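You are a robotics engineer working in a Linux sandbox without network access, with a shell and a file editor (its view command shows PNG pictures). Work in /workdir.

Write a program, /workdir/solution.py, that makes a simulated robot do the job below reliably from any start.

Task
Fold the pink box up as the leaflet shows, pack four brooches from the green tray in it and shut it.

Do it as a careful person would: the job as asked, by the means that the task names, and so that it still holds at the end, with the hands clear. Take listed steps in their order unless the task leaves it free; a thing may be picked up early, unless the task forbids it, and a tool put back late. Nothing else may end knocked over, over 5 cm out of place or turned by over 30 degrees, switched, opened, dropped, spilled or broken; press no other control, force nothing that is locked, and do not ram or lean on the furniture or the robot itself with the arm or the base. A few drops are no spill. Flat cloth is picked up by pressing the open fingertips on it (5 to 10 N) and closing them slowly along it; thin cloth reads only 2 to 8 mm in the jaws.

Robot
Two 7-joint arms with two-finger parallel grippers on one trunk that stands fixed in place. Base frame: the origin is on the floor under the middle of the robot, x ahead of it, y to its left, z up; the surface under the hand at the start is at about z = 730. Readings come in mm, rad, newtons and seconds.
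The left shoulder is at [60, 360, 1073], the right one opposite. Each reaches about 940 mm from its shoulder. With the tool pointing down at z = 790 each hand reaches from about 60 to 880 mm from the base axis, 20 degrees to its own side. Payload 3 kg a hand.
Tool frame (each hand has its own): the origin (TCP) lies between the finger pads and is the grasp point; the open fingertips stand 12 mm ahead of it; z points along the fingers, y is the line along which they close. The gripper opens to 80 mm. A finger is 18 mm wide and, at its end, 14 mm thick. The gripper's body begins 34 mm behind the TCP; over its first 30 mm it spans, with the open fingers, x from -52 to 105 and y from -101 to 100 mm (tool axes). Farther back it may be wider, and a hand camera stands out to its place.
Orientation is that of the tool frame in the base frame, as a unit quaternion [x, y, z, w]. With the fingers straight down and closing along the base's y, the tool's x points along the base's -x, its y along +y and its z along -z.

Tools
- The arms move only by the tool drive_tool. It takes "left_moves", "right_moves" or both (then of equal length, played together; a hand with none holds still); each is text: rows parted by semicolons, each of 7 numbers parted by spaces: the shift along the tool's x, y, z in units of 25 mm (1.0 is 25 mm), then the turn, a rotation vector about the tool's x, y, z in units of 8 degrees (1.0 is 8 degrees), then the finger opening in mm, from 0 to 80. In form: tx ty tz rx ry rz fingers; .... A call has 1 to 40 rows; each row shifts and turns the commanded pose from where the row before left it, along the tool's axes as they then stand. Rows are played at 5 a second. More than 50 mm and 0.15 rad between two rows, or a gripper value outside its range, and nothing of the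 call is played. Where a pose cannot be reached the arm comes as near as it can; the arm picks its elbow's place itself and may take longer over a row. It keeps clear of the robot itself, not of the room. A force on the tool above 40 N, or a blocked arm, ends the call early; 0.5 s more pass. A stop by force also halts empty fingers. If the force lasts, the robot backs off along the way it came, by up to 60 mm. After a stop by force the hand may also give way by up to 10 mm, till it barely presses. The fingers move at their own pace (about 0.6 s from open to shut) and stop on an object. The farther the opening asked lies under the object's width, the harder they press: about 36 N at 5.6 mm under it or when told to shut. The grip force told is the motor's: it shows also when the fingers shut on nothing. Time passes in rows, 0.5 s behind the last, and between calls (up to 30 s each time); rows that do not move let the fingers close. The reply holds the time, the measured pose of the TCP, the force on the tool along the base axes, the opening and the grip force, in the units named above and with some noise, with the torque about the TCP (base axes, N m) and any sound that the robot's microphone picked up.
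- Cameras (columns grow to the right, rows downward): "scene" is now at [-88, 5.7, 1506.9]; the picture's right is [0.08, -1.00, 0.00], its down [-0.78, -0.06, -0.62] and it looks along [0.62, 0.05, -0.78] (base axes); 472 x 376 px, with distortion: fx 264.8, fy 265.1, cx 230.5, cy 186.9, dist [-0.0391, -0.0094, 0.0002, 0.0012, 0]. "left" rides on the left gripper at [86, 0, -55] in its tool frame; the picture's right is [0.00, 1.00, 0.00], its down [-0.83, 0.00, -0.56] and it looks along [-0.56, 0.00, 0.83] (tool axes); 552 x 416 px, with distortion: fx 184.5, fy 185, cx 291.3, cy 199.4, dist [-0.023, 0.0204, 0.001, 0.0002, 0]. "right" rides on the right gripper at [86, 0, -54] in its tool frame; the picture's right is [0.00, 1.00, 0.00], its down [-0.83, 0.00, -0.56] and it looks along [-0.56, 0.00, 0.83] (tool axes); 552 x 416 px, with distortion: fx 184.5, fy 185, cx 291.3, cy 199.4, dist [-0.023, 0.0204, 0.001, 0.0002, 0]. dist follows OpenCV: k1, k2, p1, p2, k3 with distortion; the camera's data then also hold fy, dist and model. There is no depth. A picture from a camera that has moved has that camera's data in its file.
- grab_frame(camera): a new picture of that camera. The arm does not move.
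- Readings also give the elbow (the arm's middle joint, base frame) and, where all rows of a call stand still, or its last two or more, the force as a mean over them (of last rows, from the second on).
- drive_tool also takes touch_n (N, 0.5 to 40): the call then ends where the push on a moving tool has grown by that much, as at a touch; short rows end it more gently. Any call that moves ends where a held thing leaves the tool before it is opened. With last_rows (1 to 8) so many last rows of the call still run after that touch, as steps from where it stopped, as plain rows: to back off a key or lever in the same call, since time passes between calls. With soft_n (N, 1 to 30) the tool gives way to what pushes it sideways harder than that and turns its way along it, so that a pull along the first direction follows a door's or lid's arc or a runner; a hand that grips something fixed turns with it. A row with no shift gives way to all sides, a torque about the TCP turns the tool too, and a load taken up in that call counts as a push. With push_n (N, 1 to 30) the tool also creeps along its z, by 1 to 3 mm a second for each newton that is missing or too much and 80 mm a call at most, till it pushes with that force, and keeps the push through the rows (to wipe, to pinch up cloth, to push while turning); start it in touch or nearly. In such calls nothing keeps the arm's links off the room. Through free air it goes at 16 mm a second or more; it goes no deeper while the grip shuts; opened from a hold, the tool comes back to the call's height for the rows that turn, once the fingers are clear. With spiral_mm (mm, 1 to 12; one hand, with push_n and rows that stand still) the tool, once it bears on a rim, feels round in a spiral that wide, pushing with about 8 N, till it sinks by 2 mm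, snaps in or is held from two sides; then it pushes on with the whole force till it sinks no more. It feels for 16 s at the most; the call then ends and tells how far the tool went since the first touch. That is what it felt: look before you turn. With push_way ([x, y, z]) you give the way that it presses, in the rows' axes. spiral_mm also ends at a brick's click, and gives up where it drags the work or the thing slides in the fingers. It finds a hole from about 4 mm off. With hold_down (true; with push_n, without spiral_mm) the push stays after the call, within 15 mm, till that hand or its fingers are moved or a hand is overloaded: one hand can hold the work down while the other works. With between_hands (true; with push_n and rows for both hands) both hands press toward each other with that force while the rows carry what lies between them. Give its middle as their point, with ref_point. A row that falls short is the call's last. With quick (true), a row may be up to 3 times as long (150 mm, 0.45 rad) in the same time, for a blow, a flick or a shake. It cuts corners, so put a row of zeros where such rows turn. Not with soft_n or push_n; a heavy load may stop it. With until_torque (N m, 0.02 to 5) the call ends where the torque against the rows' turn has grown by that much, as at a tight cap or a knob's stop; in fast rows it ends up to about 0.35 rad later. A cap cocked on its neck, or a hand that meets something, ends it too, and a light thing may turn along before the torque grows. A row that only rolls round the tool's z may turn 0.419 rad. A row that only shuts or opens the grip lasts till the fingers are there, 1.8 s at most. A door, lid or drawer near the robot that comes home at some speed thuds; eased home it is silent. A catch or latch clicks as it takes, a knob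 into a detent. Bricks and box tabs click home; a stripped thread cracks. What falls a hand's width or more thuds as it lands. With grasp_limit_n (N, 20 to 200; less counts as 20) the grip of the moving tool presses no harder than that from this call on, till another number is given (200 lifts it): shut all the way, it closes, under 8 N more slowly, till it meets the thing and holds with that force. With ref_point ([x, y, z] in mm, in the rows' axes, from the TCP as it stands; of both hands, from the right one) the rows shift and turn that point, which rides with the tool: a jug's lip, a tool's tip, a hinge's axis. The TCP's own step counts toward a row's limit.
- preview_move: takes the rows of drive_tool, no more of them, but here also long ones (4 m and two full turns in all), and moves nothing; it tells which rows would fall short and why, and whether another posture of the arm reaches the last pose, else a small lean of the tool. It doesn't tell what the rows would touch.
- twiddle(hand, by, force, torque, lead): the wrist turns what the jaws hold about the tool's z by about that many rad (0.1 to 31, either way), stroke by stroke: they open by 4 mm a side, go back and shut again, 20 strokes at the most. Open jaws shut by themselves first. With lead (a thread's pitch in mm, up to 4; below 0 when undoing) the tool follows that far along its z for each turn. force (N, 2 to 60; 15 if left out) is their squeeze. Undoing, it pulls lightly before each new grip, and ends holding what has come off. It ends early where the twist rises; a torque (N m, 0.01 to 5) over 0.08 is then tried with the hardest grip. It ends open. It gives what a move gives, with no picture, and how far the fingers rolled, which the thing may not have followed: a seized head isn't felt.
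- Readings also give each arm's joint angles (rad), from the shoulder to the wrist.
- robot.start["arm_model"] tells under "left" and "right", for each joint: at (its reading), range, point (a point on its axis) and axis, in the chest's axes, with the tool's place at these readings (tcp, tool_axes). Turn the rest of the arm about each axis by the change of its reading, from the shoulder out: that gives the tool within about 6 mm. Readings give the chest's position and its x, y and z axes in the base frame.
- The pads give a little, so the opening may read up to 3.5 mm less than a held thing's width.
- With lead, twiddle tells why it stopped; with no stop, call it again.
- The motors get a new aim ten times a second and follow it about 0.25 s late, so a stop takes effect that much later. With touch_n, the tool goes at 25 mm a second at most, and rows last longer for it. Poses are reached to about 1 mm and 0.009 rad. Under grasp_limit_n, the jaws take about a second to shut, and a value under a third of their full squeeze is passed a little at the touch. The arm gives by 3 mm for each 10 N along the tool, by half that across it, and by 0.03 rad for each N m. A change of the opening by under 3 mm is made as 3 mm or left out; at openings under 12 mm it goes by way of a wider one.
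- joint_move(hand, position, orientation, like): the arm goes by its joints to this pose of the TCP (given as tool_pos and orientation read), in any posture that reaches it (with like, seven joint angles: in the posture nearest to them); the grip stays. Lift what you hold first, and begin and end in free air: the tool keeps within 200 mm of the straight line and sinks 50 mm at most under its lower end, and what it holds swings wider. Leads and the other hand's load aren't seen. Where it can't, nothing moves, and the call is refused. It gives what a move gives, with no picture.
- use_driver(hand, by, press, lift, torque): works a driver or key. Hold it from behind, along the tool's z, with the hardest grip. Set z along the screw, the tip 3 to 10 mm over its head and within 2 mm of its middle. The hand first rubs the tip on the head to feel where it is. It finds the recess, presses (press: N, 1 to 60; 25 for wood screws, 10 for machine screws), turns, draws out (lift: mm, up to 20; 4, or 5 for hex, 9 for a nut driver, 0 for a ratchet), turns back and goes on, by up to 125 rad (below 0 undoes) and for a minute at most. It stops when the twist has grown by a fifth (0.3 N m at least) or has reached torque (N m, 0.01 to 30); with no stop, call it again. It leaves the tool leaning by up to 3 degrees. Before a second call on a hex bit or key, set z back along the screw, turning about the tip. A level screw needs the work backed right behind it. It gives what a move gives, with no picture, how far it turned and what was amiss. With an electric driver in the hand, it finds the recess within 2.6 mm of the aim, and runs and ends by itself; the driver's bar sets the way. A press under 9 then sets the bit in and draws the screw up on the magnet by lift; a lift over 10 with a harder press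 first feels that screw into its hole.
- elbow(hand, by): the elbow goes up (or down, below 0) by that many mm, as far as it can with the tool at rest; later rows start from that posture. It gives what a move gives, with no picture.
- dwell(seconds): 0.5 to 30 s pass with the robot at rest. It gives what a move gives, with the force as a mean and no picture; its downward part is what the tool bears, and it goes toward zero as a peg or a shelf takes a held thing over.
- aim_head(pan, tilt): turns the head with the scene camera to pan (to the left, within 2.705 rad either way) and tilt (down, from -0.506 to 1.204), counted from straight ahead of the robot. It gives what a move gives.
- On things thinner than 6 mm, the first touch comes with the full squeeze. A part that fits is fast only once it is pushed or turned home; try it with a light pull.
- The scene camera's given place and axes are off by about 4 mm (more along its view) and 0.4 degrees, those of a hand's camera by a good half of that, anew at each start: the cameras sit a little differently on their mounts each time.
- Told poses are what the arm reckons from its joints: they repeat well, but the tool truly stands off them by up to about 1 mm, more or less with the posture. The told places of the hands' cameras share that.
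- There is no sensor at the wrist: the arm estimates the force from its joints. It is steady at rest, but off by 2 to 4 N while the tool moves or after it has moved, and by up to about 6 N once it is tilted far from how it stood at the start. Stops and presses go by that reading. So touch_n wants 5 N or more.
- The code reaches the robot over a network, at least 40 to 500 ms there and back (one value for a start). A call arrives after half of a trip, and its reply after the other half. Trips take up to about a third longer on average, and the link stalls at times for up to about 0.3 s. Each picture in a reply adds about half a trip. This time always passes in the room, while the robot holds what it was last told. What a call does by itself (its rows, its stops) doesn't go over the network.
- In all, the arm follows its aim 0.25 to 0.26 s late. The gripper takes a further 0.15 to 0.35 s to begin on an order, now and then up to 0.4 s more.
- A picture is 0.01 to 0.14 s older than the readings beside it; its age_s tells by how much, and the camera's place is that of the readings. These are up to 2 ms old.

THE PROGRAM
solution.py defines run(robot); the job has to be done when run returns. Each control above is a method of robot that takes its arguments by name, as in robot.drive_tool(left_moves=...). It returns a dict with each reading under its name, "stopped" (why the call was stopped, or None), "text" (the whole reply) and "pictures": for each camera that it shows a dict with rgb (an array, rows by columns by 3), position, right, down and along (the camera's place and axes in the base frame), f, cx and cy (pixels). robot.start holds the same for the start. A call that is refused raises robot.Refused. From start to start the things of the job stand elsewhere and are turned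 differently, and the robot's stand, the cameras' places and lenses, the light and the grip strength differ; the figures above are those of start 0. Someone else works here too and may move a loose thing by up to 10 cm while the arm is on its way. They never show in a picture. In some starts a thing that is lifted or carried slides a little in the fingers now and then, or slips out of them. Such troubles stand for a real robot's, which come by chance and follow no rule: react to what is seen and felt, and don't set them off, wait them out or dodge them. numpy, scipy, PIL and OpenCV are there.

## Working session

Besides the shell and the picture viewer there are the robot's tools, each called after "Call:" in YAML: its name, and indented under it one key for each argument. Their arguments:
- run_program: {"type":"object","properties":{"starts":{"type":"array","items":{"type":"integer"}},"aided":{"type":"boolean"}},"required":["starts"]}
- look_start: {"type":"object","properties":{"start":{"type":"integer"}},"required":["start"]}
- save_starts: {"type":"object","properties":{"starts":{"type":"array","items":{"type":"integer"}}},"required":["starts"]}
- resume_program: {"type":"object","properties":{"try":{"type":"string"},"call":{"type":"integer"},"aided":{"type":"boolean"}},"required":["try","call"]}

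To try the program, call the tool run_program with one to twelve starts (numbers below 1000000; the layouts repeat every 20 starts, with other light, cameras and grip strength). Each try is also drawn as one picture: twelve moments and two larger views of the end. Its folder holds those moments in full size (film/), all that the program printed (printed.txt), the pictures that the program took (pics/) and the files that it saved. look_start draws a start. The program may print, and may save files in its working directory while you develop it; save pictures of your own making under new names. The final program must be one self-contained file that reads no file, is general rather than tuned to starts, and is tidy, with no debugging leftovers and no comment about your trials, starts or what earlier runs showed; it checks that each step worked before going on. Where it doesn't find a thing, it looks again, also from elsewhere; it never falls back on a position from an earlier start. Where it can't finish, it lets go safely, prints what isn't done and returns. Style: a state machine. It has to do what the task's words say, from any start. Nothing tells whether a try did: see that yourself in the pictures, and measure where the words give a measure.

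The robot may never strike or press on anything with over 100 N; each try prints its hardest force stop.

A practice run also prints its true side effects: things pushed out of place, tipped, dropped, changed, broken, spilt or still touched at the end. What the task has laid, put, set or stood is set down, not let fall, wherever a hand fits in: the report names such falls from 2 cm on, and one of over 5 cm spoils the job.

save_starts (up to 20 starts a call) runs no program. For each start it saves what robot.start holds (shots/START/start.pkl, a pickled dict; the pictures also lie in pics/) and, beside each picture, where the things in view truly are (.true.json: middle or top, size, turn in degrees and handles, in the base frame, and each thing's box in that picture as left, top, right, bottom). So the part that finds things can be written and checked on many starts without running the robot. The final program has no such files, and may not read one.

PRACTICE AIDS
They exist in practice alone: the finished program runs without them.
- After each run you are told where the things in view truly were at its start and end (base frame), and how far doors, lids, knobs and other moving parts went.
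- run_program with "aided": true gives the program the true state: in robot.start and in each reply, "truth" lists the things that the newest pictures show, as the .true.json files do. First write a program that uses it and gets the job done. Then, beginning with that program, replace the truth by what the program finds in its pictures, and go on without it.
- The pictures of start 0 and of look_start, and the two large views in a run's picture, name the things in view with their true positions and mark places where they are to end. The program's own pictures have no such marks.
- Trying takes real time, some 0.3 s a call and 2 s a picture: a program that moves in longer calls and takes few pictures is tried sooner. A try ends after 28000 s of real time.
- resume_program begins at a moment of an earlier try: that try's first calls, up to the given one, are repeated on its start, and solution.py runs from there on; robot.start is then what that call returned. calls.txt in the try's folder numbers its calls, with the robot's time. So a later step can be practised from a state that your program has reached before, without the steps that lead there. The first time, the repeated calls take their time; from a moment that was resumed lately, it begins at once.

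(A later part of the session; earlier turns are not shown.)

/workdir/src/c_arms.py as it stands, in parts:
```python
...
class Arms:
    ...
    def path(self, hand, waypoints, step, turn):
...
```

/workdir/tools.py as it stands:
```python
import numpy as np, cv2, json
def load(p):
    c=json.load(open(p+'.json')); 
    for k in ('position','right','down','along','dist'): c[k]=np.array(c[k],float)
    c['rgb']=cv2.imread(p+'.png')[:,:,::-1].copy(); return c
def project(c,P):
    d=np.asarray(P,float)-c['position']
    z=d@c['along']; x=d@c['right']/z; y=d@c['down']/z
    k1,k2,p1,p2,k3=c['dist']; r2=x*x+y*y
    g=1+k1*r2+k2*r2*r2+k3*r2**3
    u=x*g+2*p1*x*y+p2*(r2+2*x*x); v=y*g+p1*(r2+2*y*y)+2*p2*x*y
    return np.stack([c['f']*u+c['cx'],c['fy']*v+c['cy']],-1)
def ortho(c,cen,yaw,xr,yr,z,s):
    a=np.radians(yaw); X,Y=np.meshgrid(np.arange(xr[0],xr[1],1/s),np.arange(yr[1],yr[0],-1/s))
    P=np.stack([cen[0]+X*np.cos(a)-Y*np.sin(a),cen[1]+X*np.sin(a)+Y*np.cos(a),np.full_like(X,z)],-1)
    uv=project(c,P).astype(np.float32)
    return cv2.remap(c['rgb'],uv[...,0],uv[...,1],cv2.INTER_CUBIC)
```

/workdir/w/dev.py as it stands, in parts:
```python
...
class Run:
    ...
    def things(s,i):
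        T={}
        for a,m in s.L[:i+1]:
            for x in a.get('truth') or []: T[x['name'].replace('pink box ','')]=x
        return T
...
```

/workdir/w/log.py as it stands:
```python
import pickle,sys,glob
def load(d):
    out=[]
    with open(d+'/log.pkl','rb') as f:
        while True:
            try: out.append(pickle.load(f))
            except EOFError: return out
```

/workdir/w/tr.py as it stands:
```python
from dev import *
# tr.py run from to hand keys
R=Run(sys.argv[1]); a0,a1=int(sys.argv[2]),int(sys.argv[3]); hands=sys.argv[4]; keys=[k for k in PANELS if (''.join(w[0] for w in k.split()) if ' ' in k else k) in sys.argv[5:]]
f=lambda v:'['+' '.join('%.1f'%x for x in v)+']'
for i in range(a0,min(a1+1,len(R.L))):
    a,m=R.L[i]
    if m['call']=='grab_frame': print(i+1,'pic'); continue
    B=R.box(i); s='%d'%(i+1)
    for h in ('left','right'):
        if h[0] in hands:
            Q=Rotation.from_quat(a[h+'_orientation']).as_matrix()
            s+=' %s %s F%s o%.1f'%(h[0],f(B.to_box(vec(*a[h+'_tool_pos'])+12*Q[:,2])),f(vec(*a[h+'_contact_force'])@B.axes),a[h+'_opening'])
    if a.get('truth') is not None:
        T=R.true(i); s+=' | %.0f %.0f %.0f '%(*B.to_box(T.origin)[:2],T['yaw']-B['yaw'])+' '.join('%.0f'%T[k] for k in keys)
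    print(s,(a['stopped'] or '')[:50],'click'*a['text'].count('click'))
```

```bash
cd /workdir; cat runs/051_start5/printed.txt; cd w; python3 tr.py 051_start5 5 100 lr fs ns; cd ..; python3 w/arm.py runs/051_start5 30
```

```text
[9 t16] slide_blank m0.0 a0.92 true 504 180 y26 err -1.4 -1.2 0.5 |
[19 t33] slide_blank m0.0 a0.90 true 465 174 y8 err -2.6 -1.2 0.3 |
[29 t48] slide_blank m0.0 a0.88 true 453 166 y3 err -2.1 -0.8 0.2 |
[39 t62] fold_side 1 m0.0 a0.89 true 446 163 y1 err -2.2 -0.8 0.3 |
   hinge 1.6 give 2.6 push 9.6
[63 t110] fold_side -1 m0.0 a0.89 true 441 166 y6 err -2.6 -1.2 -0.2 | fs 76/79 fbe -11/-10 ffe -10/-10
   hinge -3.8 give 3.2 push 8.1
fold_side: stopped in row 15 (right hand): the force on the tool passed its limit at 40 N (the readings are from after the stop); the commanded pose is now the measured one
[93 t168] slide_blank m0.0 a0.94 true 482 163 y-4 err -1.9 -0.6 0.3 | fs 77/78 fbe -9/-10 ffe -10/-10 ns 76/76
[103 t182] slide_blank m0.0 a0.95 true 476 164 y-4 err -1.7 -0.1 0.2 | fs 77/78 fbe -9/-10 ffe -10/-10 ns 77/76
[113 t198] fold_ear 1 -1 m0.0 a0.94 true 462 164 y-3 err -2.1 -0.3 0.4 | fs 77/78 fbe -9/-10 ffe -10/-10 ns 77/76
[125 t224] fold_ear 1 1 m0.0 a0.89 true 461 164 y-2 err -1.3 -0.4 -0.5 | fs 79/79 fbe -9/-10 ffe 82/75 ns 76/75
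[139 t252] fold_ear -1 -1 m0.0 a0.88 true 460 164 y-2 err -1.6 0.0 -0.6 | fs 80/79 fbe 90/91 ffe 82/75 ns 75/75
[151 t276] fold_ear -1 1 m0.0 a0.85 true 459 164 y-3 err -1.1 -0.0 0.3 | fs 79/79 fbe 90/90 ffe 82/75 ns 77/76 nfe 77/76
[165 t306] lock_front m0.0 a0.90 true 457 164 y-3 err -1.1 -0.0 0.3 | fs 78/79 fbe 90/90 ffe 82/75 ns 78/76 nbe 91/91 nfe 77/76
   roll opening 21.1
   press [-0.3 -0.9  0. ] False
assess: the box is not where it was
survey: the box or the tray is not in sight
survey: the box or the tray is not in sight
survey: the box or the tray is not in sight
survey: the box or the tray is not in sight
{'scene': array([0., 0., 0., 0., 0., 0.]), 'right': array([ 1.5,  2.8,  5.6, -0.1, -0.2, -0.1]), 'left': array([6.3, 3.3, 1.2, 0.3, 0. , 0.3])} 336.0
6 pic
7 l [-0.1 50.1 210.5] F[0.4 1.0 0.3] o0.0 r [-20.1 -199.9 160.0] F[-1.7 -0.4 0.0] o0.0 | -8 0 -1 -0 -0  
8 pic
9 pic
10 l [0.0 181.6 73.9] F[0.5 0.2 -0.1] o0.0 r [0.0 -141.6 73.7] F[-0.4 -1.1 -0.5] o0.0 | 2 0 -0 -0 -0  
11 pic
12 l [0.2 181.8 14.5] F[-0.6 2.1 0.9] o0.0 r [-0.2 -141.7 14.7] F[-1.5 -0.4 -0.1] o0.0 | 2 0 -0 -0 -0  
13 l [0.5 181.3 6.7] F[-1.6 -0.0 25.1] o0.0 r [-0.6 -141.9 6.4] F[-8.0 0.5 17.0] o0.0 | 2 0 -0 -0 -0  
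14 l [22.2 187.5 7.1] F[0.3 1.4 2.6] o9.9 r [-121.8 -105.8 7.0] F[-1.7 -1.0 -2.0] o0.0 | -36 12 -18 -0 -0 stopped in row 11 (left hand): the force on the to 
15 l [0.1 195.4 102.4] F[-0.2 -0.2 -1.9] o0.0 r [2.6 -129.6 100.9] F[-0.3 -1.4 -1.2] o0.0 | 27 14 8 -0 -0  
16 l [0.5 195.3 101.7] F[0.0 -0.4 -1.4] o0.0 r [-20.3 -198.8 160.1] F[0.7 -0.2 -1.1] o0.0 | 27 14 8 -0 -0  
17 l [-0.4 49.2 210.3] F[2.7 1.8 -1.3] o0.0 r [-20.6 -199.1 159.5] F[-0.5 0.0 -0.4] o0.0 | 27 14 8 0 0  
18 pic
19 pic
20 l [-0.4 181.1 73.6] F[0.5 -0.5 -1.3] o0.0 r [-0.1 -142.1 73.1] F[0.3 -0.8 -1.0] o0.0 | 3 1 -0 0 0  
21 pic
22 l [-0.4 180.8 14.0] F[-1.3 -0.6 0.8] o0.0 r [0.4 -141.5 14.4] F[-0.3 -0.1 -0.6] o0.0 | 3 1 -0 0 0  
23 l [-0.6 181.0 6.7] F[-4.2 -4.7 25.2] o0.0 r [0.1 -141.3 6.4] F[-6.2 -1.3 18.7] o0.0 | 3 1 -0 0 0  
24 l [2.2 176.1 6.5] F[-1.5 10.9 21.0] o0.0 r [-44.4 -146.3 6.6] F[1.2 5.5 16.4] o0.0 | -10 -4 -5 0 0  
25 l [-0.0 182.1 93.5] F[-0.6 0.2 -1.3] o0.0 r [0.1 -141.8 93.5] F[-1.7 -1.9 -2.6] o0.0 | 15 6 3 0 0  
26 l [0.2 182.2 93.9] F[-2.6 -1.4 -1.0] o0.0 r [-21.1 -200.4 160.6] F[-1.4 -1.1 -0.8] o0.0 | 15 6 3 0 0  
27 l [0.2 51.7 210.8] F[1.3 1.0 0.2] o0.0 r [-20.6 -199.9 160.5] F[-0.6 0.4 -1.5] o0.0 | 15 6 3 0 0  
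28 pic
29 pic
30 l [0.5 182.4 73.9] F[-0.7 0.5 -0.7] o0.0 r [-0.7 -143.0 73.8] F[-1.2 -0.9 -0.3] o0.0 | 2 1 -0 0 0  
31 pic
32 l [-0.0 182.0 15.4] F[-1.2 -0.0 0.4] o0.0 r [-0.6 -141.9 14.5] F[-0.9 -0.8 -1.5] o0.0 | 2 1 -0 0 0  
33 l [0.2 181.9 6.7] F[-6.5 -2.1 26.8] o0.0 r [0.1 -141.8 6.6] F[-2.4 -1.4 15.3] o0.0 | 2 1 -0 0 0  
34 l [-0.6 181.0 6.5] F[-0.3 7.3 23.9] o0.0 r [-16.9 -143.4 6.7] F[4.9 7.1 16.1] o0.0 | -4 0 -2 0 0  
35 l [-0.1 181.5 92.4] F[-0.1 -0.6 -2.6] o0.0 r [-0.1 -141.9 93.5] F[0.0 -1.1 -0.2] o0.0 | 8 3 1 0 0  
36 l [0.2 181.4 92.3] F[0.4 -0.4 -0.1] o0.0 r [-20.4 -200.8 160.1] F[-1.1 -0.7 -0.6] o0.0 | 8 3 1 0 0  
37 l [0.2 50.6 208.6] F[1.7 1.9 -0.9] o0.0 r [-20.6 -200.5 160.3] F[0.4 -1.6 -0.8] o0.0 | 8 3 1 0 0  
38 pic
39 pic
40 l [81.6 16.8 82.3] F[-0.3 -0.6 -0.8] o0.0 r [-21.2 -200.8 160.7] F[-1.4 -0.7 -1.3] o0.0 | 2 1 -0 0 0  
41 pic
42 l [81.6 16.8 12.5] F[0.4 0.6 -0.7] o0.0 r [-21.2 -200.9 160.9] F[-0.8 0.2 -1.3] o0.0 | 2 1 -0 0 0  
43 l [81.2 17.4 6.9] F[-0.9 -0.8 9.0] o0.0 r [-21.1 -200.8 160.9] F[-0.6 0.2 -1.4] o0.0 | 2 1 -0 0 0  
44 l [152.5 16.9 11.0] F[-1.4 0.6 0.0] o0.0 r [-21.0 -200.8 160.8] F[-0.4 -0.6 -0.9] o0.0 | 2 1 -0 0 0  
45 l [152.5 17.1 11.3] F[-1.5 0.3 -0.5] o0.0 r [-28.0 -42.3 16.8] F[-1.8 -1.3 0.8] o0.0 | 2 1 -0 0 0  
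46 l [152.2 17.1 11.5] F[-1.4 0.2 -0.4] o0.0 r [-27.9 -42.4 5.7] F[-6.7 -4.9 21.4] o0.0 | 2 1 -0 0 0  
47 l [151.0 16.4 5.2] F[-1.8 0.6 -0.3] o0.0 r [-27.8 -42.3 5.8] F[-6.6 -5.0 21.3] o0.0 | 2 1 -0 0 0  
48 l [148.8 16.7 4.8] F[0.4 0.1 -1.1] o0.0 r [-27.7 -42.3 5.8] F[-6.4 -4.5 21.0] o0.0 | 2 1 -0 0 0  
49 l [146.9 16.4 5.2] F[0.7 0.4 -1.7] o0.0 r [-27.7 -42.3 5.8] F[-6.3 -4.6 21.0] o0.0 | 2 1 -0 0 0  
50 l [146.1 16.6 5.4] F[4.6 0.4 -1.1] o0.0 r [-27.6 -42.2 5.8] F[-6.2 -4.3 21.1] o0.0 | 2 1 -0 0 0  
51 l [145.4 17.3 5.4] F[6.9 0.9 -1.9] o0.0 r [-27.6 -42.1 5.8] F[-6.3 -4.0 21.0] o0.0 | 2 1 -0 0 0  
52 l [125.4 19.1 43.1] F[7.8 3.3 -0.2] o0.0 r [-27.7 -41.3 5.8] F[-6.3 -3.2 20.9] o0.0 | 1 2 1 52 0  
53 l [162.7 17.4 33.3] F[-0.9 0.3 -0.6] o0.0 r [-27.6 -41.3 5.8] F[-6.4 -3.1 20.9] o0.0 | 1 2 1 22 0  
54 l [143.5 47.4 7.5] F[1.2 -0.2 -0.9] o0.0 r [-27.5 -41.2 5.9] F[-5.4 -2.9 20.3] o0.0 | 1 2 1 22 0  
55 l [112.5 47.4 36.8] F[4.5 1.9 -2.3] o0.0 r [-27.5 -41.1 5.9] F[-5.4 -1.9 20.6] o0.0 | 1 2 1 71 0  
56 l [49.8 48.1 34.8] F[10.0 1.9 4.3] o0.0 r [-28.5 -40.3 5.9] F[-6.6 -0.4 20.5] o0.0 | -3 5 5 142 0  
57 l [48.0 48.1 31.3] F[4.2 1.1 12.0] o0.0 r [-28.4 -40.3 5.9] F[-6.5 -0.2 20.3] o0.0 | -3 5 5 146 0  
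58 l [97.4 46.9 93.3] F[0.6 -0.0 -3.0] o0.0 r [-28.1 -40.4 5.9] F[-6.2 -0.5 20.5] o0.0 | -3 5 5 79 0  
59 l [97.8 47.0 92.8] F[0.5 -0.4 -2.1] o0.0 r [-27.2 -43.6 108.0] F[-1.7 -0.9 0.2] o0.0 | -3 4 5 79 0  
60 l [97.7 46.9 92.9] F[-1.0 -1.1 -0.4] o0.0 r [-19.0 -201.1 159.7] F[-0.3 1.7 0.0] o0.0 | -3 4 5 79 0  
61 l [2.2 50.5 209.1] F[0.9 -0.0 -0.7] o0.0 r [-19.2 -201.1 159.8] F[-0.4 -0.7 -0.1] o0.0 | -3 4 5 79 0  
62 pic
63 pic
64 l [-80.1 16.5 83.2] F[-0.6 0.9 -1.0] o0.0 r [-19.3 -200.8 160.0] F[-0.8 0.2 -0.1] o0.0 | 3 1 0 79 0  
65 pic
66 l [-80.7 15.8 13.2] F[0.3 1.4 -0.6] o0.0 r [-19.2 -200.9 159.9] F[-0.1 -1.4 -0.2] o0.0 | 3 1 0 79 0  
67 l [-81.5 16.9 7.1] F[0.5 -0.2 10.4] o0.0 r [-19.2 -201.1 160.0] F[-0.2 -1.1 0.0] o0.0 | 3 1 0 79 0  
68 l [-153.0 17.5 12.5] F[0.7 0.4 -0.5] o0.0 r [-19.1 -200.9 159.9] F[-0.4 -0.2 -0.7] o0.0 | 3 1 -1 79 -0  
69 l [-153.0 17.3 12.5] F[-0.3 0.8 -1.4] o0.0 r [28.7 -42.8 16.7] F[1.1 -1.1 -0.8] o0.0 | 3 1 -1 79 -0  
70 l [-153.3 17.3 12.5] F[-0.3 0.7 -1.4] o0.0 r [28.4 -42.2 5.5] F[-5.1 -4.0 20.6] o0.0 | 3 1 0 79 -0  
71 l [-151.8 16.6 4.4] F[-0.8 0.4 -0.6] o0.0 r [28.5 -42.1 5.5] F[-5.1 -3.5 20.5] o0.0 | 3 1 0 79 -0  
72 l [-149.6 17.6 4.6] F[-2.1 0.4 -1.9] o0.0 r [28.5 -42.0 5.5] F[-4.8 -3.5 20.3] o0.0 | 3 1 0 79 -0  
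73 l [-147.3 17.5 5.1] F[-1.4 0.5 -2.1] o0.0 r [28.7 -41.9 5.5] F[-4.8 -3.4 20.2] o0.0 | 3 1 0 79 -0  
74 l [-145.7 17.1 5.2] F[-1.1 0.5 0.2] o0.0 r [28.7 -41.9 5.5] F[-4.6 -3.5 20.3] o0.0 | 3 1 0 79 -0  
75 l [-144.1 17.3 5.7] F[-1.5 2.2 0.1] o0.0 r [28.8 -41.8 5.5] F[-4.3 -3.2 20.1] o0.0 | 3 1 0 79 -0  
76 l [-141.9 17.1 5.2] F[-1.4 1.0 -1.0] o0.0 r [28.8 -41.8 5.5] F[-4.2 -3.1 20.2] o0.0 | 3 1 0 79 0  
77 l [-140.8 17.2 4.8] F[-5.8 0.9 -0.2] o0.0 r [29.0 -41.7 5.5] F[-3.5 -2.6 19.9] o0.0 | 3 1 -1 79 -0  
78 l [-139.9 18.2 4.7] F[-7.7 0.8 0.6] o0.0 r [29.6 -41.5 5.9] F[-2.3 -2.1 19.0] o0.0 | 4 2 -1 79 -0  
79 l [-120.1 18.8 41.3] F[-9.3 2.6 2.0] o0.0 r [30.8 -41.3 6.0] F[0.2 -1.7 18.2] o0.0 | 6 2 -1 79 49  
80 l [-158.3 18.0 34.4] F[0.7 0.4 -0.6] o0.0 r [30.9 -41.3 6.0] F[-0.2 -1.7 18.6] o0.0 | 6 2 -1 79 20  
81 l [-140.0 47.5 7.7] F[-1.8 1.6 -1.6] o0.0 r [30.8 -41.2 6.0] F[-0.2 -1.8 18.6] o0.0 | 6 2 -1 79 20  
82 l [-108.3 47.4 38.6] F[-7.6 1.5 1.7] o0.0 r [30.9 -41.1 6.0] F[0.7 -1.4 18.2] o0.0 | 6 2 -1 79 67  
83 l [-44.6 48.1 35.1] F[0.2 2.0 4.0] o0.0 r [32.6 -39.1 9.7] F[-0.7 -4.1 5.2] o6.8 | 14 3 -7 78 138 stopped in row 15 (right hand): the force on the t 
84 l [-45.4 48.2 34.8] F[-1.0 -1.3 3.6] o0.0 r [32.6 -38.1 11.5] F[-1.0 5.8 7.2] o19.8 | 15 -0 -8 78 136  
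85 l [-44.8 47.7 166.8] F[0.3 1.5 -2.5] o0.0 r [33.0 -40.9 165.2] F[-0.9 -1.3 -0.8] o21.1 | 43 -6 -10 78 76  
86 l [-45.0 48.1 167.8] F[-0.4 0.7 -2.7] o0.0 r [-20.5 -202.1 155.9] F[-0.2 -1.0 -1.4] o0.0 | 43 -6 -10 78 76  
87 l [0.3 49.4 208.3] F[-0.3 0.7 -1.4] o0.0 r [-20.1 -201.7 156.2] F[-1.3 -0.8 0.2] o0.0 | 43 -6 -10 78 76  
88 pic
89 pic
90 l [-49.3 48.3 208.1] F[0.2 0.5 -1.1] o0.0 r [-20.0 -202.1 157.2] F[-1.0 0.0 -1.9] o0.0 | 2 1 -0 78 76  
91 l [0.1 50.3 208.0] F[-0.8 1.0 -0.2] o0.0 r [-20.0 -202.1 156.6] F[-0.9 -0.9 0.1] o0.0 | 2 1 -0 78 76  
92 pic
93 pic
94 l [-0.6 181.6 72.1] F[-1.2 -1.1 0.5] o0.0 r [0.3 -144.2 70.6] F[-0.2 -0.2 0.1] o0.0 | 2 1 -0 78 76  
95 pic
96 l [-1.7 182.0 12.9] F[-0.1 -0.2 0.4] o0.0 r [0.5 -143.5 11.3] F[-1.9 -1.1 -1.1] o0.0 | 2 1 -0 78 76  
97 l [-0.3 182.3 6.5] F[-6.1 1.5 22.6] o0.0 r [0.1 -142.7 6.4] F[-3.4 -5.8 18.7] o0.0 | 2 2 -0 78 76  
98 l [-5.3 182.5 7.2] F[-0.3 1.0 0.3] o0.0 r [-2.0 -142.5 7.1] F[-1.8 -0.4 -1.2] o0.0 | -4 1 -0 78 76 stopped in row 3 (left hand): the force on the too 
99 l [47.7 185.0 101.4] F[0.0 0.4 -1.7] o0.0 r [31.2 -138.9 100.9] F[-1.4 -0.8 -1.6] o0.0 | 38 4 -4 78 76  
100 l [47.8 184.1 102.1] F[-0.4 1.7 -0.7] o0.0 r [-20.6 -199.0 159.4] F[-1.3 -0.2 -1.1] o0.0 | 38 4 -4 78 76  
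101 l [-0.8 50.3 209.9] F[0.5 -1.1 -1.6] o0.0 r [-19.5 -199.3 159.4] F[0.1 -1.5 -0.7] o0.0 | 38 4 -4 78 76  
13 28.0 (251, 'house', 'house') [439. 361. 748.] [441.  25. 748.] stopped in row 11 (left hand): the force on the tool passed 
51 87.2 (24, 'body', 'body') [569. 189. 784.] [417. 116. 747.] 
54 94.6 (29, 'body', 'body') [555. 217. 778.] [417. 116. 747.] 
55 98.4 (22, 'body', 'body') [492. 216. 776.] [416. 117. 747.] 
56 99.6 (21, 'body', 'body') [490. 216. 772.] [416. 117. 747.] 
68 125.8 (28, 'house', 'house') [284. 172. 753.] [472. 121. 758.] 
72 132.6 (29, 'house', 'house') [290. 172. 746.] [472. 122. 747.] 
73 133.6 (29, 'house', 'house') [291. 172. 746.] [472. 122. 747.] 
74 134.8 (28, 'house', 'house') [293. 172. 747.] [472. 122. 747.] 
75 136.0 (29, 'house', 'house') [295. 172. 746.] [472. 122. 747.] 
76 137.3 (28, 'house', 'house') [296. 173. 746.] [472. 122. 747.] 
77 138.3 (29, 'house', 'house') [297. 174. 746.] [472. 122. 747.] 
78 141.7 (20, 'body', 'body') [317. 176. 782.] [474. 122. 747.] 
82 153.1 (21, 'body', 'body') [389. 213. 776.] [475. 125. 751.] stopped in row 15 (right hand): the force on the tool passed
83 155.3 (20, 'body', 'body') [388. 213. 776.] [475. 126. 753.] 
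84 158.4 (27, 'body', 'body') [389. 213. 908.] [476. 123. 906.] 
97 177.2 (275, 'block', 'block') [487. 350. 748.] [468.  15. 748.] stopped in row 3 (left hand): the force on the tool passed i
107 192.7 (274, 'block', 'block') [464. 352. 748.] [455.  17. 748.] stopped in row 5 (left hand): the force on the tool passed i
118 213.8 (17, 'block', 'block') [543. 198. 764.] [543. 114. 756.] 
130 239.6 (16, 'block', 'block') [548. 206. 757.] [539. 123. 764.] 
131 241.2 (16, 'block', 'block') [542. 206. 757.] [540. 123. 764.] 
132 243.2 (17, 'block', 'block') [548. 206. 757.] [539. 123. 764.] 
144 267.6 (18, 'block', 'block') [379. 206. 764.] [370. 122. 757.] 
156 292.4 (16, 'block', 'block') [374. 214. 758.] [374. 131. 764.] 
157 294.0 (17, 'block', 'block') [381. 214. 757.] [374. 131. 764.] 
158 296.0 (16, 'block', 'block') [375. 214. 757.] [374. 131. 764.] 
173 327.0 (26, 'house', 'body') [540. 200. 764.] [494.  72. 817.] 
174 331.4 (14, 'block', 'body') [541. 200. 764.] [496. 102. 788.] 
```

```bash
cd /workdir; cd w; python3 tr.py 051_start5 160 207 lr fs ns ffe nfe fw wt iw; ls ../runs/051_start5 ../runs/051_start5/film
```

```text
161 l [-73.8 88.3 89.4] F[0.2 0.9 -2.2] o40.6 r [-82.2 -33.5 82.6] F[1.4 -1.4 -2.0] o29.6 | -1 -0 -0 0 -0 0 79 0 75 76 76  
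162 l [-73.8 88.4 89.4] F[-1.3 1.5 -1.0] o40.6 r [-20.5 -199.2 158.9] F[-1.4 1.2 -2.8] o0.0 | -1 -0 -0 0 -0 0 79 0 75 76 76  
163 l [-0.3 51.7 210.0] F[0.7 1.1 -1.8] o0.0 r [-20.5 -199.4 159.0] F[0.3 -1.7 -1.4] o0.0 | -1 -0 -0 0 -0 0 79 0 75 76 76  
164 pic
165 pic
166 l [81.6 36.0 84.0] F[-0.4 -0.6 -1.4] o29.9 r [41.7 -208.0 68.1] F[-0.3 -0.9 -0.4] o0.0 | 1 0 -0 0 -0 0 79 0 75 76 76  
167 pic
168 l [82.3 35.2 23.2] F[-1.3 -0.3 -0.4] o29.9 r [41.5 -204.1 14.3] F[0.7 -0.3 -1.0] o0.0 | 1 0 -0 0 -0 0 79 0 75 76 76  
169 l [82.3 35.4 23.2] F[-0.4 0.6 -0.3] o2.6 r [41.5 -204.2 14.2] F[0.8 -0.2 -1.1] o0.0 | 1 0 1 0 -0 0 90 0 75 76 76  
170 l [82.7 35.3 43.0] F[0.8 2.0 -3.1] o2.6 r [41.9 -200.5 3.1] F[-0.9 -2.0 -0.3] o0.0 | 2 -1 1 0 -0 0 84 0 75 76 76  
171 l [83.0 35.9 43.1] F[1.4 3.1 -1.2] o2.6 r [42.1 -188.9 2.1] F[-0.0 -3.7 -2.1] o0.0 | 2 0 1 0 -0 0 84 0 75 76 76  
172 l [83.2 35.3 23.6] F[0.2 2.6 3.4] o2.6 r [42.0 -174.5 36.3] F[-0.5 -1.4 -2.3] o0.0 | 1 -1 1 15 12 11 88 0 75 76 76  
173 l [82.9 35.5 23.0] F[0.4 2.6 3.3] o2.6 r [42.4 -111.4 83.4] F[0.2 -4.1 1.3] o0.0 | 2 -1 1 60 19 10 90 0 88 76 79  
174 l [82.7 35.4 23.0] F[-0.0 2.8 4.1] o2.6 r [42.0 -84.8 76.4] F[1.0 -1.0 1.1] o0.0 | 2 0 1 83 14 6 90 0 89 76 87  
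175 l [82.9 35.6 23.0] F[0.5 4.5 3.2] o2.6 r [42.8 -55.0 46.7] F[-0.5 -1.8 3.6] o36.9 | 2 0 -0 90 76 12 90 0 90 87 108  
176 l [82.6 150.2 119.7] F[-1.1 0.1 -1.2] o29.6 r [42.6 -55.1 45.9] F[0.6 -0.9 1.3] o36.9 | 2 0 -0 90 79 11 89 0 90 87 108  
177 l [82.4 150.0 119.5] F[-0.8 -0.3 -1.8] o29.6 r [43.0 -55.9 36.5] F[0.4 -1.4 3.1] o34.3 | 2 0 -0 90 97 15 90 0 90 92 95  
178 l [82.3 150.0 119.7] F[-0.3 -0.0 -1.6] o29.6 r [43.0 -60.1 29.3] F[0.2 -1.0 5.6] o25.2 | 2 0 -0 90 98 44 90 0 90 92 92  
179 l [82.2 150.0 119.8] F[-0.2 -0.0 -1.6] o29.6 r [43.1 -61.1 17.1] F[-1.1 -2.0 12.7] o23.7 | 1 0 -0 90 98 58 90 0 90 91 90  
180 l [82.2 149.9 119.7] F[-0.2 -0.1 -1.5] o29.6 r [43.2 -63.9 16.9] F[0.3 3.5 10.7] o21.1 | 1 -1 -0 89 95 65 90 0 90 90 90  
181 l [82.4 149.9 119.6] F[-1.5 0.4 -1.7] o29.6 r [42.1 -67.1 74.1] F[-0.9 -0.7 -2.8] o30.2 | 1 -13 -0 88 79 67 88 0 89 88 89  
182 l [82.4 150.0 119.6] F[-1.6 0.5 -1.8] o29.6 r [42.4 -65.5 57.0] F[0.8 -1.0 -0.4] o15.3 | 0 -5 -0 89 80 88 89 0 90 89 90  
183 l [82.3 150.0 119.6] F[-1.8 -0.1 -1.5] o29.6 r [42.5 -65.4 41.4] F[-0.3 -0.9 0.0] o15.1 | 0 -3 -0 89 79 89 89 0 90 89 90  
184 l [82.4 149.9 119.5] F[-1.8 0.0 -1.5] o29.6 r [42.5 -65.5 108.7] F[-1.2 -0.8 -1.0] o14.0 | 0 -4 -0 89 75 95 89 0 90 89 90  
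185 l [82.5 150.1 119.5] F[-0.6 1.0 -2.5] o29.6 r [-20.3 -198.6 159.8] F[-0.6 1.0 -2.0] o13.8 | -82 -229 90 89 75 96 89 0 90 88 90  
186 l [1.1 160.4 209.4] F[0.4 1.0 -0.8] o0.0 r [-20.3 -198.8 159.5] F[-0.6 -0.5 -1.3] o13.8 | -82 -229 90 89 74 96 89 0 90 88 90  
187 pic
188 pic
189 l [0.9 160.3 209.6] F[0.5 1.2 -0.6] o0.0 r [-20.1 -198.8 159.6] F[-0.5 -0.4 -1.3] o13.5 | -82 -229 90 89 74 98 88 0 90 88 90  
190 l [0.9 160.3 209.6] F[0.3 1.1 -0.7] o0.0 r [-20.1 -198.8 159.6] F[-0.5 -0.5 -1.4] o13.3 | -82 -229 90 89 74 98 88 0 90 88 90  
191 pic
192 pic
193 l [0.9 160.3 209.6] F[0.5 1.0 -0.6] o0.0 r [-20.1 -198.8 159.6] F[-0.6 -0.4 -1.2] o13.0 | -83 -229 90 89 73 99 88 0 90 88 90  
194 l [0.9 160.3 209.6] F[0.4 1.0 -0.6] o0.0 r [-20.1 -198.8 159.6] F[-0.5 -0.6 -1.3] o13.0 | -83 -229 90 89 73 100 88 0 90 88 90  
195 pic
196 pic
197 l [0.8 160.3 209.6] F[0.4 1.1 -0.6] o0.0 r [-20.1 -198.8 159.6] F[-0.5 -0.5 -0.6] o26.5 | -77 -229 86 52 53 56 82 0 81 82 81  
198 l [0.7 160.3 209.6] F[0.4 1.3 -0.8] o0.0 r [-20.1 -198.8 169.0] F[-0.5 0.3 -1.2] o26.5 | -77 -229 86 52 53 56 82 0 81 82 81  
199 pic
200 l [400.5 -46.4 209.6] F[1.4 -0.3 -1.1] o0.0 r [41.0 -52.4 168.8] F[0.2 0.3 -1.3] o40.6 | 7 2 0 52 53 56 82 0 81 82 81  
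201 l [400.5 -46.4 209.6] F[1.4 -0.4 -0.9] o0.0 r [41.0 -52.4 168.9] F[0.1 0.3 -1.2] o40.6 | 7 2 0 52 53 56 82 0 81 82 81  
202 pic
203 l [386.0 -46.1 209.6] F[1.2 -0.5 -0.9] o0.0 r [26.5 -39.2 168.8] F[0.2 0.1 -1.5] o40.6 | -6 17 -2 52 53 56 82 0 81 82 81  
204 pic
205 l [402.4 -22.7 209.6] F[1.4 -0.5 -1.1] o0.0 r [43.8 -48.5 168.8] F[0.1 0.4 -1.3] o40.6 | 6 4 3 52 53 56 82 0 81 82 81  
206 pic
207 l [386.4 -65.1 209.6] F[1.1 -0.8 -0.8] o0.0 r [26.9 -54.2 168.8] F[0.3 0.4 -1.3] o40.6 | -5 2 -3 52 53 56 82 0 81 82 81  
../runs/051_start5:
calls.txt
film
film.png
log.pkl
pics
printed.txt
solution.py

../runs/051_start5/film:
00_0s.png
01_23s.png
02_44s.png
03_67s.png
04_95s.png
05_117s.png
06_155s.png
07_195s.png
08_246s.png
09_311s.png
10_382s.png
11_393s.png
```

```bash
cd /workdir/w; cat > q.py <<'E'
from dev import *
R=Run(sys.argv[1])
for i in range(int(sys.argv[2]),int(sys.argv[3])):
    a,m=R.L[i]
    if m['call']=='grab_frame': continue
    T=R.things(i); x=T['pink box']
    print(i+1,'t%.1f'%a['t'],'grip %.1f o%.1f'%(a['right_grip_force'],a['right_opening']),x['centre'],{k:v for k,v in x.items() if k not in('name','centre','box','size')}, [(k,T[k].get('now')) for k in ('front wall','wall top','inner wall')])
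E
python3 q.py 051_start5 175 186; python3 - <<'E'
import sys; sys.path.insert(0,'/workdir/w')
from dev import *
R=Run('051_start5')
for k,v in R.things(179).items(): print(k,{a:b for a,b in v.items() if a!='name'})
print(R.L[179][0]['text'])
E
grep -l "shut o" ../runs/*/printed.txt
```

```text
176 t335.2 grip 1.2 o36.9 [458.0, 164.0, 731.0] {'yaw': -3.0, 'tilt': 0, 'foot_top_z': [730.0, 733.0]} [('front wall', 90.5), ('wall top', 79.2), ('inner wall', 10.7)]
177 t338.0 grip 2.1 o34.3 [458.0, 164.0, 731.0] {'yaw': -3.0, 'tilt': 0, 'foot_top_z': [730.0, 733.0]} [('front wall', 90.5), ('wall top', 97.2), ('inner wall', 14.9)]
178 t340.0 grip 2.4 o25.2 [458.0, 164.0, 731.0] {'yaw': -3.0, 'tilt': 0, 'foot_top_z': [730.0, 733.0]} [('front wall', 90.5), ('wall top', 98.5), ('inner wall', 43.7)]
179 t342.2 grip 7.1 o23.7 [457.0, 164.0, 731.0] {'yaw': -3.0, 'tilt': 0, 'foot_top_z': [730.0, 733.0]} [('front wall', 90.5), ('wall top', 98.3), ('inner wall', 57.9)]
180 t344.4 grip 27.9 o21.1 [457.0, 163.0, 731.0] {'yaw': -3.0, 'tilt': 0, 'foot_top_z': [730.0, 733.0]} [('front wall', 88.8), ('wall top', 94.9), ('inner wall', 65.1)]
181 t348.2 grip 1.9 o30.2 [456.0, 151.0, 775.0] {'yaw': -3.0, 'tilt': 10, 'foot_top_z': [760.0, 789.0]} [('front wall', 87.7), ('wall top', 79.1), ('inner wall', 66.9)]
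182 t350.6 grip 28.5 o15.3 [456.0, 159.0, 757.0] {'yaw': -3.0, 'tilt': 10, 'foot_top_z': [742.0, 772.0]} [('front wall', 88.7), ('wall top', 79.6), ('inner wall', 87.9)]
183 t353.0 grip 27.4 o15.1 [456.0, 161.0, 744.0] {'yaw': -3.0, 'tilt': 8, 'foot_top_z': [732.0, 756.0]} [('front wall', 88.8), ('wall top', 78.8), ('inner wall', 89.2)]
184 t355.0 grip 24.2 o14.0 [456.0, 160.0, 810.0] {'yaw': -3.0, 'tilt': 10, 'foot_top_z': [796.0, 823.0]} [('front wall', 88.9), ('wall top', 75.3), ('inner wall', 94.9)]
185 t358.2 grip 24.7 o13.8 [363.0, -61.0, 848.0] {'yaw': 87.0, 'tilt': 22, 'foot_top_z': [808.0, 888.0]} [('front wall', 89.0), ('wall top', 74.7), ('inner wall', 95.9)]
186 t359.9 grip 24.5 o13.8 [363.0, -61.0, 848.0] {'yaw': 87.0, 'tilt': 22, 'foot_top_z': [808.0, 888.0]} [('front wall', 89.0), ('wall top', 74.5), ('inner wall', 96.4)]
pink box {'centre': [457.0, 163.0, 731.0], 'size': [163.0, 143.0, 3.0], 'yaw': -3.0, 'tilt': 0, 'foot_top_z': [730.0, 733.0]}
brooch {'centre': [609.0, -123.0, 746.0], 'size': [37.0, 37.0, 24.0], 'yaw': 11.0, 'tilt': 0, 'foot_top_z': [734.0, 758.0]}
inside {'top': [457.0, 164.0, 733.0], 'size': [136.0, 106.0], 'yaw': -3.0}
right front ear {'centre': [506.0, 92.0, 756.0], 'handles': [[484.0, 93.0, 752.0]], 'moves': 'turns', 'axis': [0.0, 0.0, -1.0], 'pivot': [536.0, 91.0, 757.0], 'now': 89.5, 'shut_open': [90.0, 0.0]}
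box leaflet {'centre': [789.0, 286.0, 863.0], 'size': [420.0, 193.0, 265.0], 'yaw': -81.0, 'tilt': 0, 'foot_top_z': [730.0, 995.0]}
front wall {'centre': [454.0, 91.0, 756.0], 'moves': 'turns', 'axis': [-1.0, 0.05, 0.0], 'pivot': [454.0, 91.0, 731.0], 'now': 88.8, 'shut_open': [90.0, 0.0]}
wall top {'centre': [454.0, 94.0, 780.0], 'moves': 'turns', 'axis': [-1.0, 0.05, 0.0], 'pivot': [454.0, 90.0, 780.0], 'now': 94.9, 'shut_open': [90.0, 0.0]}
right side {'centre': [539.0, 159.0, 756.0], 'moves': 'turns', 'axis': [-0.05, -1.0, 0.0], 'pivot': [539.0, 159.0, 731.0], 'now': 89.8, 'shut_open': [90.0, 0.0]}
inner wall {'centre': [455.0, 106.0, 757.0], 'handles': [[455.0, 111.0, 743.0]], 'moves': 'turns', 'axis': [-1.0, 0.05, 0.0], 'pivot': [454.0, 97.0, 780.0], 'now': 65.1, 'shut_open': [90.0, 0.0]}
right back ear {'centre': [515.0, 228.0, 756.0], 'handles': [[494.0, 229.0, 752.0]], 'moves': 'turns', 'axis': [0.0, 0.0, 1.0], 'pivot': [542.0, 227.0, 757.0], 'now': 90.0, 'shut_open': [90.0, 0.0]}
left front ear {'centre': [402.0, 97.0, 756.0], 'handles': [[425.0, 95.0, 746.0]], 'moves': 'turns', 'axis': [0.0, 0.0, 1.0], 'pivot': [373.0, 98.0, 757.0], 'now': 89.5, 'shut_open': [90.0, 0.0]}
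green tray {'centre': [624.0, -175.0, 735.0], 'size': [170.0, 170.0, 10.0], 'yaw': 151.0, 'tilt': 0, 'foot_top_z': [730.0, 740.0]}
back wall {'centre': [462.0, 261.0, 731.0], 'moves': 'turns', 'axis': [1.0, -0.05, 0.0], 'pivot': [461.0, 236.0, 731.0], 'now': 0.0, 'shut_open': [90.0, 0.0]}
left side {'centre': [376.0, 166.0, 756.0], 'moves': 'turns', 'axis': [0.05, 1.0, 0.0], 'pivot': [376.0, 166.0, 731.0], 'now': 89.8, 'shut_open': [90.0, 0.0]}
lid {'centre': [466.0, 350.0, 732.0], 'moves': 'turns', 'axis': [1.0, -0.05, 0.0], 'pivot': [463.0, 283.0, 731.0], 'now': -0.0, 'shut_open': [90.0, 0.0]}
left back ear {'centre': [405.0, 235.0, 758.0], 'handles': [[427.0, 233.0, 749.0]], 'moves': 'turns', 'axis': [0.06, 0.0, -1.0], 'pivot': [378.0, 237.0, 757.0], 'now': 91.2, 'shut_open': [90.0, 0.0]}
lid flap {'centre': [474.0, 438.0, 732.0], 'handles': [[474.0, 451.0, 732.0]], 'moves': 'turns', 'axis': [1.0, -0.04, 0.0], 'pivot': [473.0, 418.0, 731.0], 'now': 0.5, 'shut_open': [90.0, 0.0]}
left lid wing {'centre': [371.0, 359.0, 732.0], 'handles': [[357.0, 371.0, 732.0]], 'moves': 'turns', 'axis': [0.05, 1.0, 0.0], 'pivot': [389.0, 355.0, 732.0], 'now': 0.5, 'shut_open': [90.0, 0.0]}
right lid wing {'centre': [562.0, 348.0, 732.0], 'handles': [[577.0, 359.0, 732.0]], 'moves': 'turns', 'axis': [-0.05, -1.0, 0.0], 'pivot': [543.0, 346.0, 732.0], 'now': 0.3, 'shut_open': [90.0, 0.0]}
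t: 344.4
left_tool_pos: [545.3, 314.3, 860.8]
left_orientation: [0.711, 0.677, -0.138, 0.13]
left_contact_force: [-0.2, -0.1, -1.5]
left_mean force: [-0.23, -0.05, -1.47]
left_moment: [-0.08, -0.09, -0.01]
left_opening: 29.6
left_grip_force: 0.0
left_joint angles: [-0.356, 0.239, 0.375, 2.405, 0.543, 0.6, -2.073]
left_elbow: [210.9, 384.0, 1362.1]
right_tool_pos: [496.0, 97.9, 758.9]
right_orientation: [0.024, 1.0, 0.01, 0.002]
right_contact_force: [0.5, 3.5, 10.7]
right_mean force: [0.73, 3.68, 11.08]
right_moment: [0.53, -0.13, 0.02]
right_opening: 21.1
right_grip_force: 27.9
right_joint angles: [0.56, 0.759, 0.246, 1.859, -0.307, 0.545, 1.049]
right_elbow: [283.0, -196.9, 1246.9]
right joints allow a turn about the tool's z of: [1.745, -5.061]
chest position: [-0.1, 0.0, 1073.1]
chest axes: [[1.0, 0.0, 0.0002], [0.0, 1.0, 0.0], [-0.0002, 0.0, 1.0]]
head pan, tilt: [0.089, 0.88]
stops so far: 4, the hardest at 40 N
../runs/015_start17/printed.txt
../runs/016_start17/printed.txt
../runs/017_start17/printed.txt
../runs/018_start17/printed.txt
../runs/019_start17/printed.txt
../runs/021_start17/printed.txt
```

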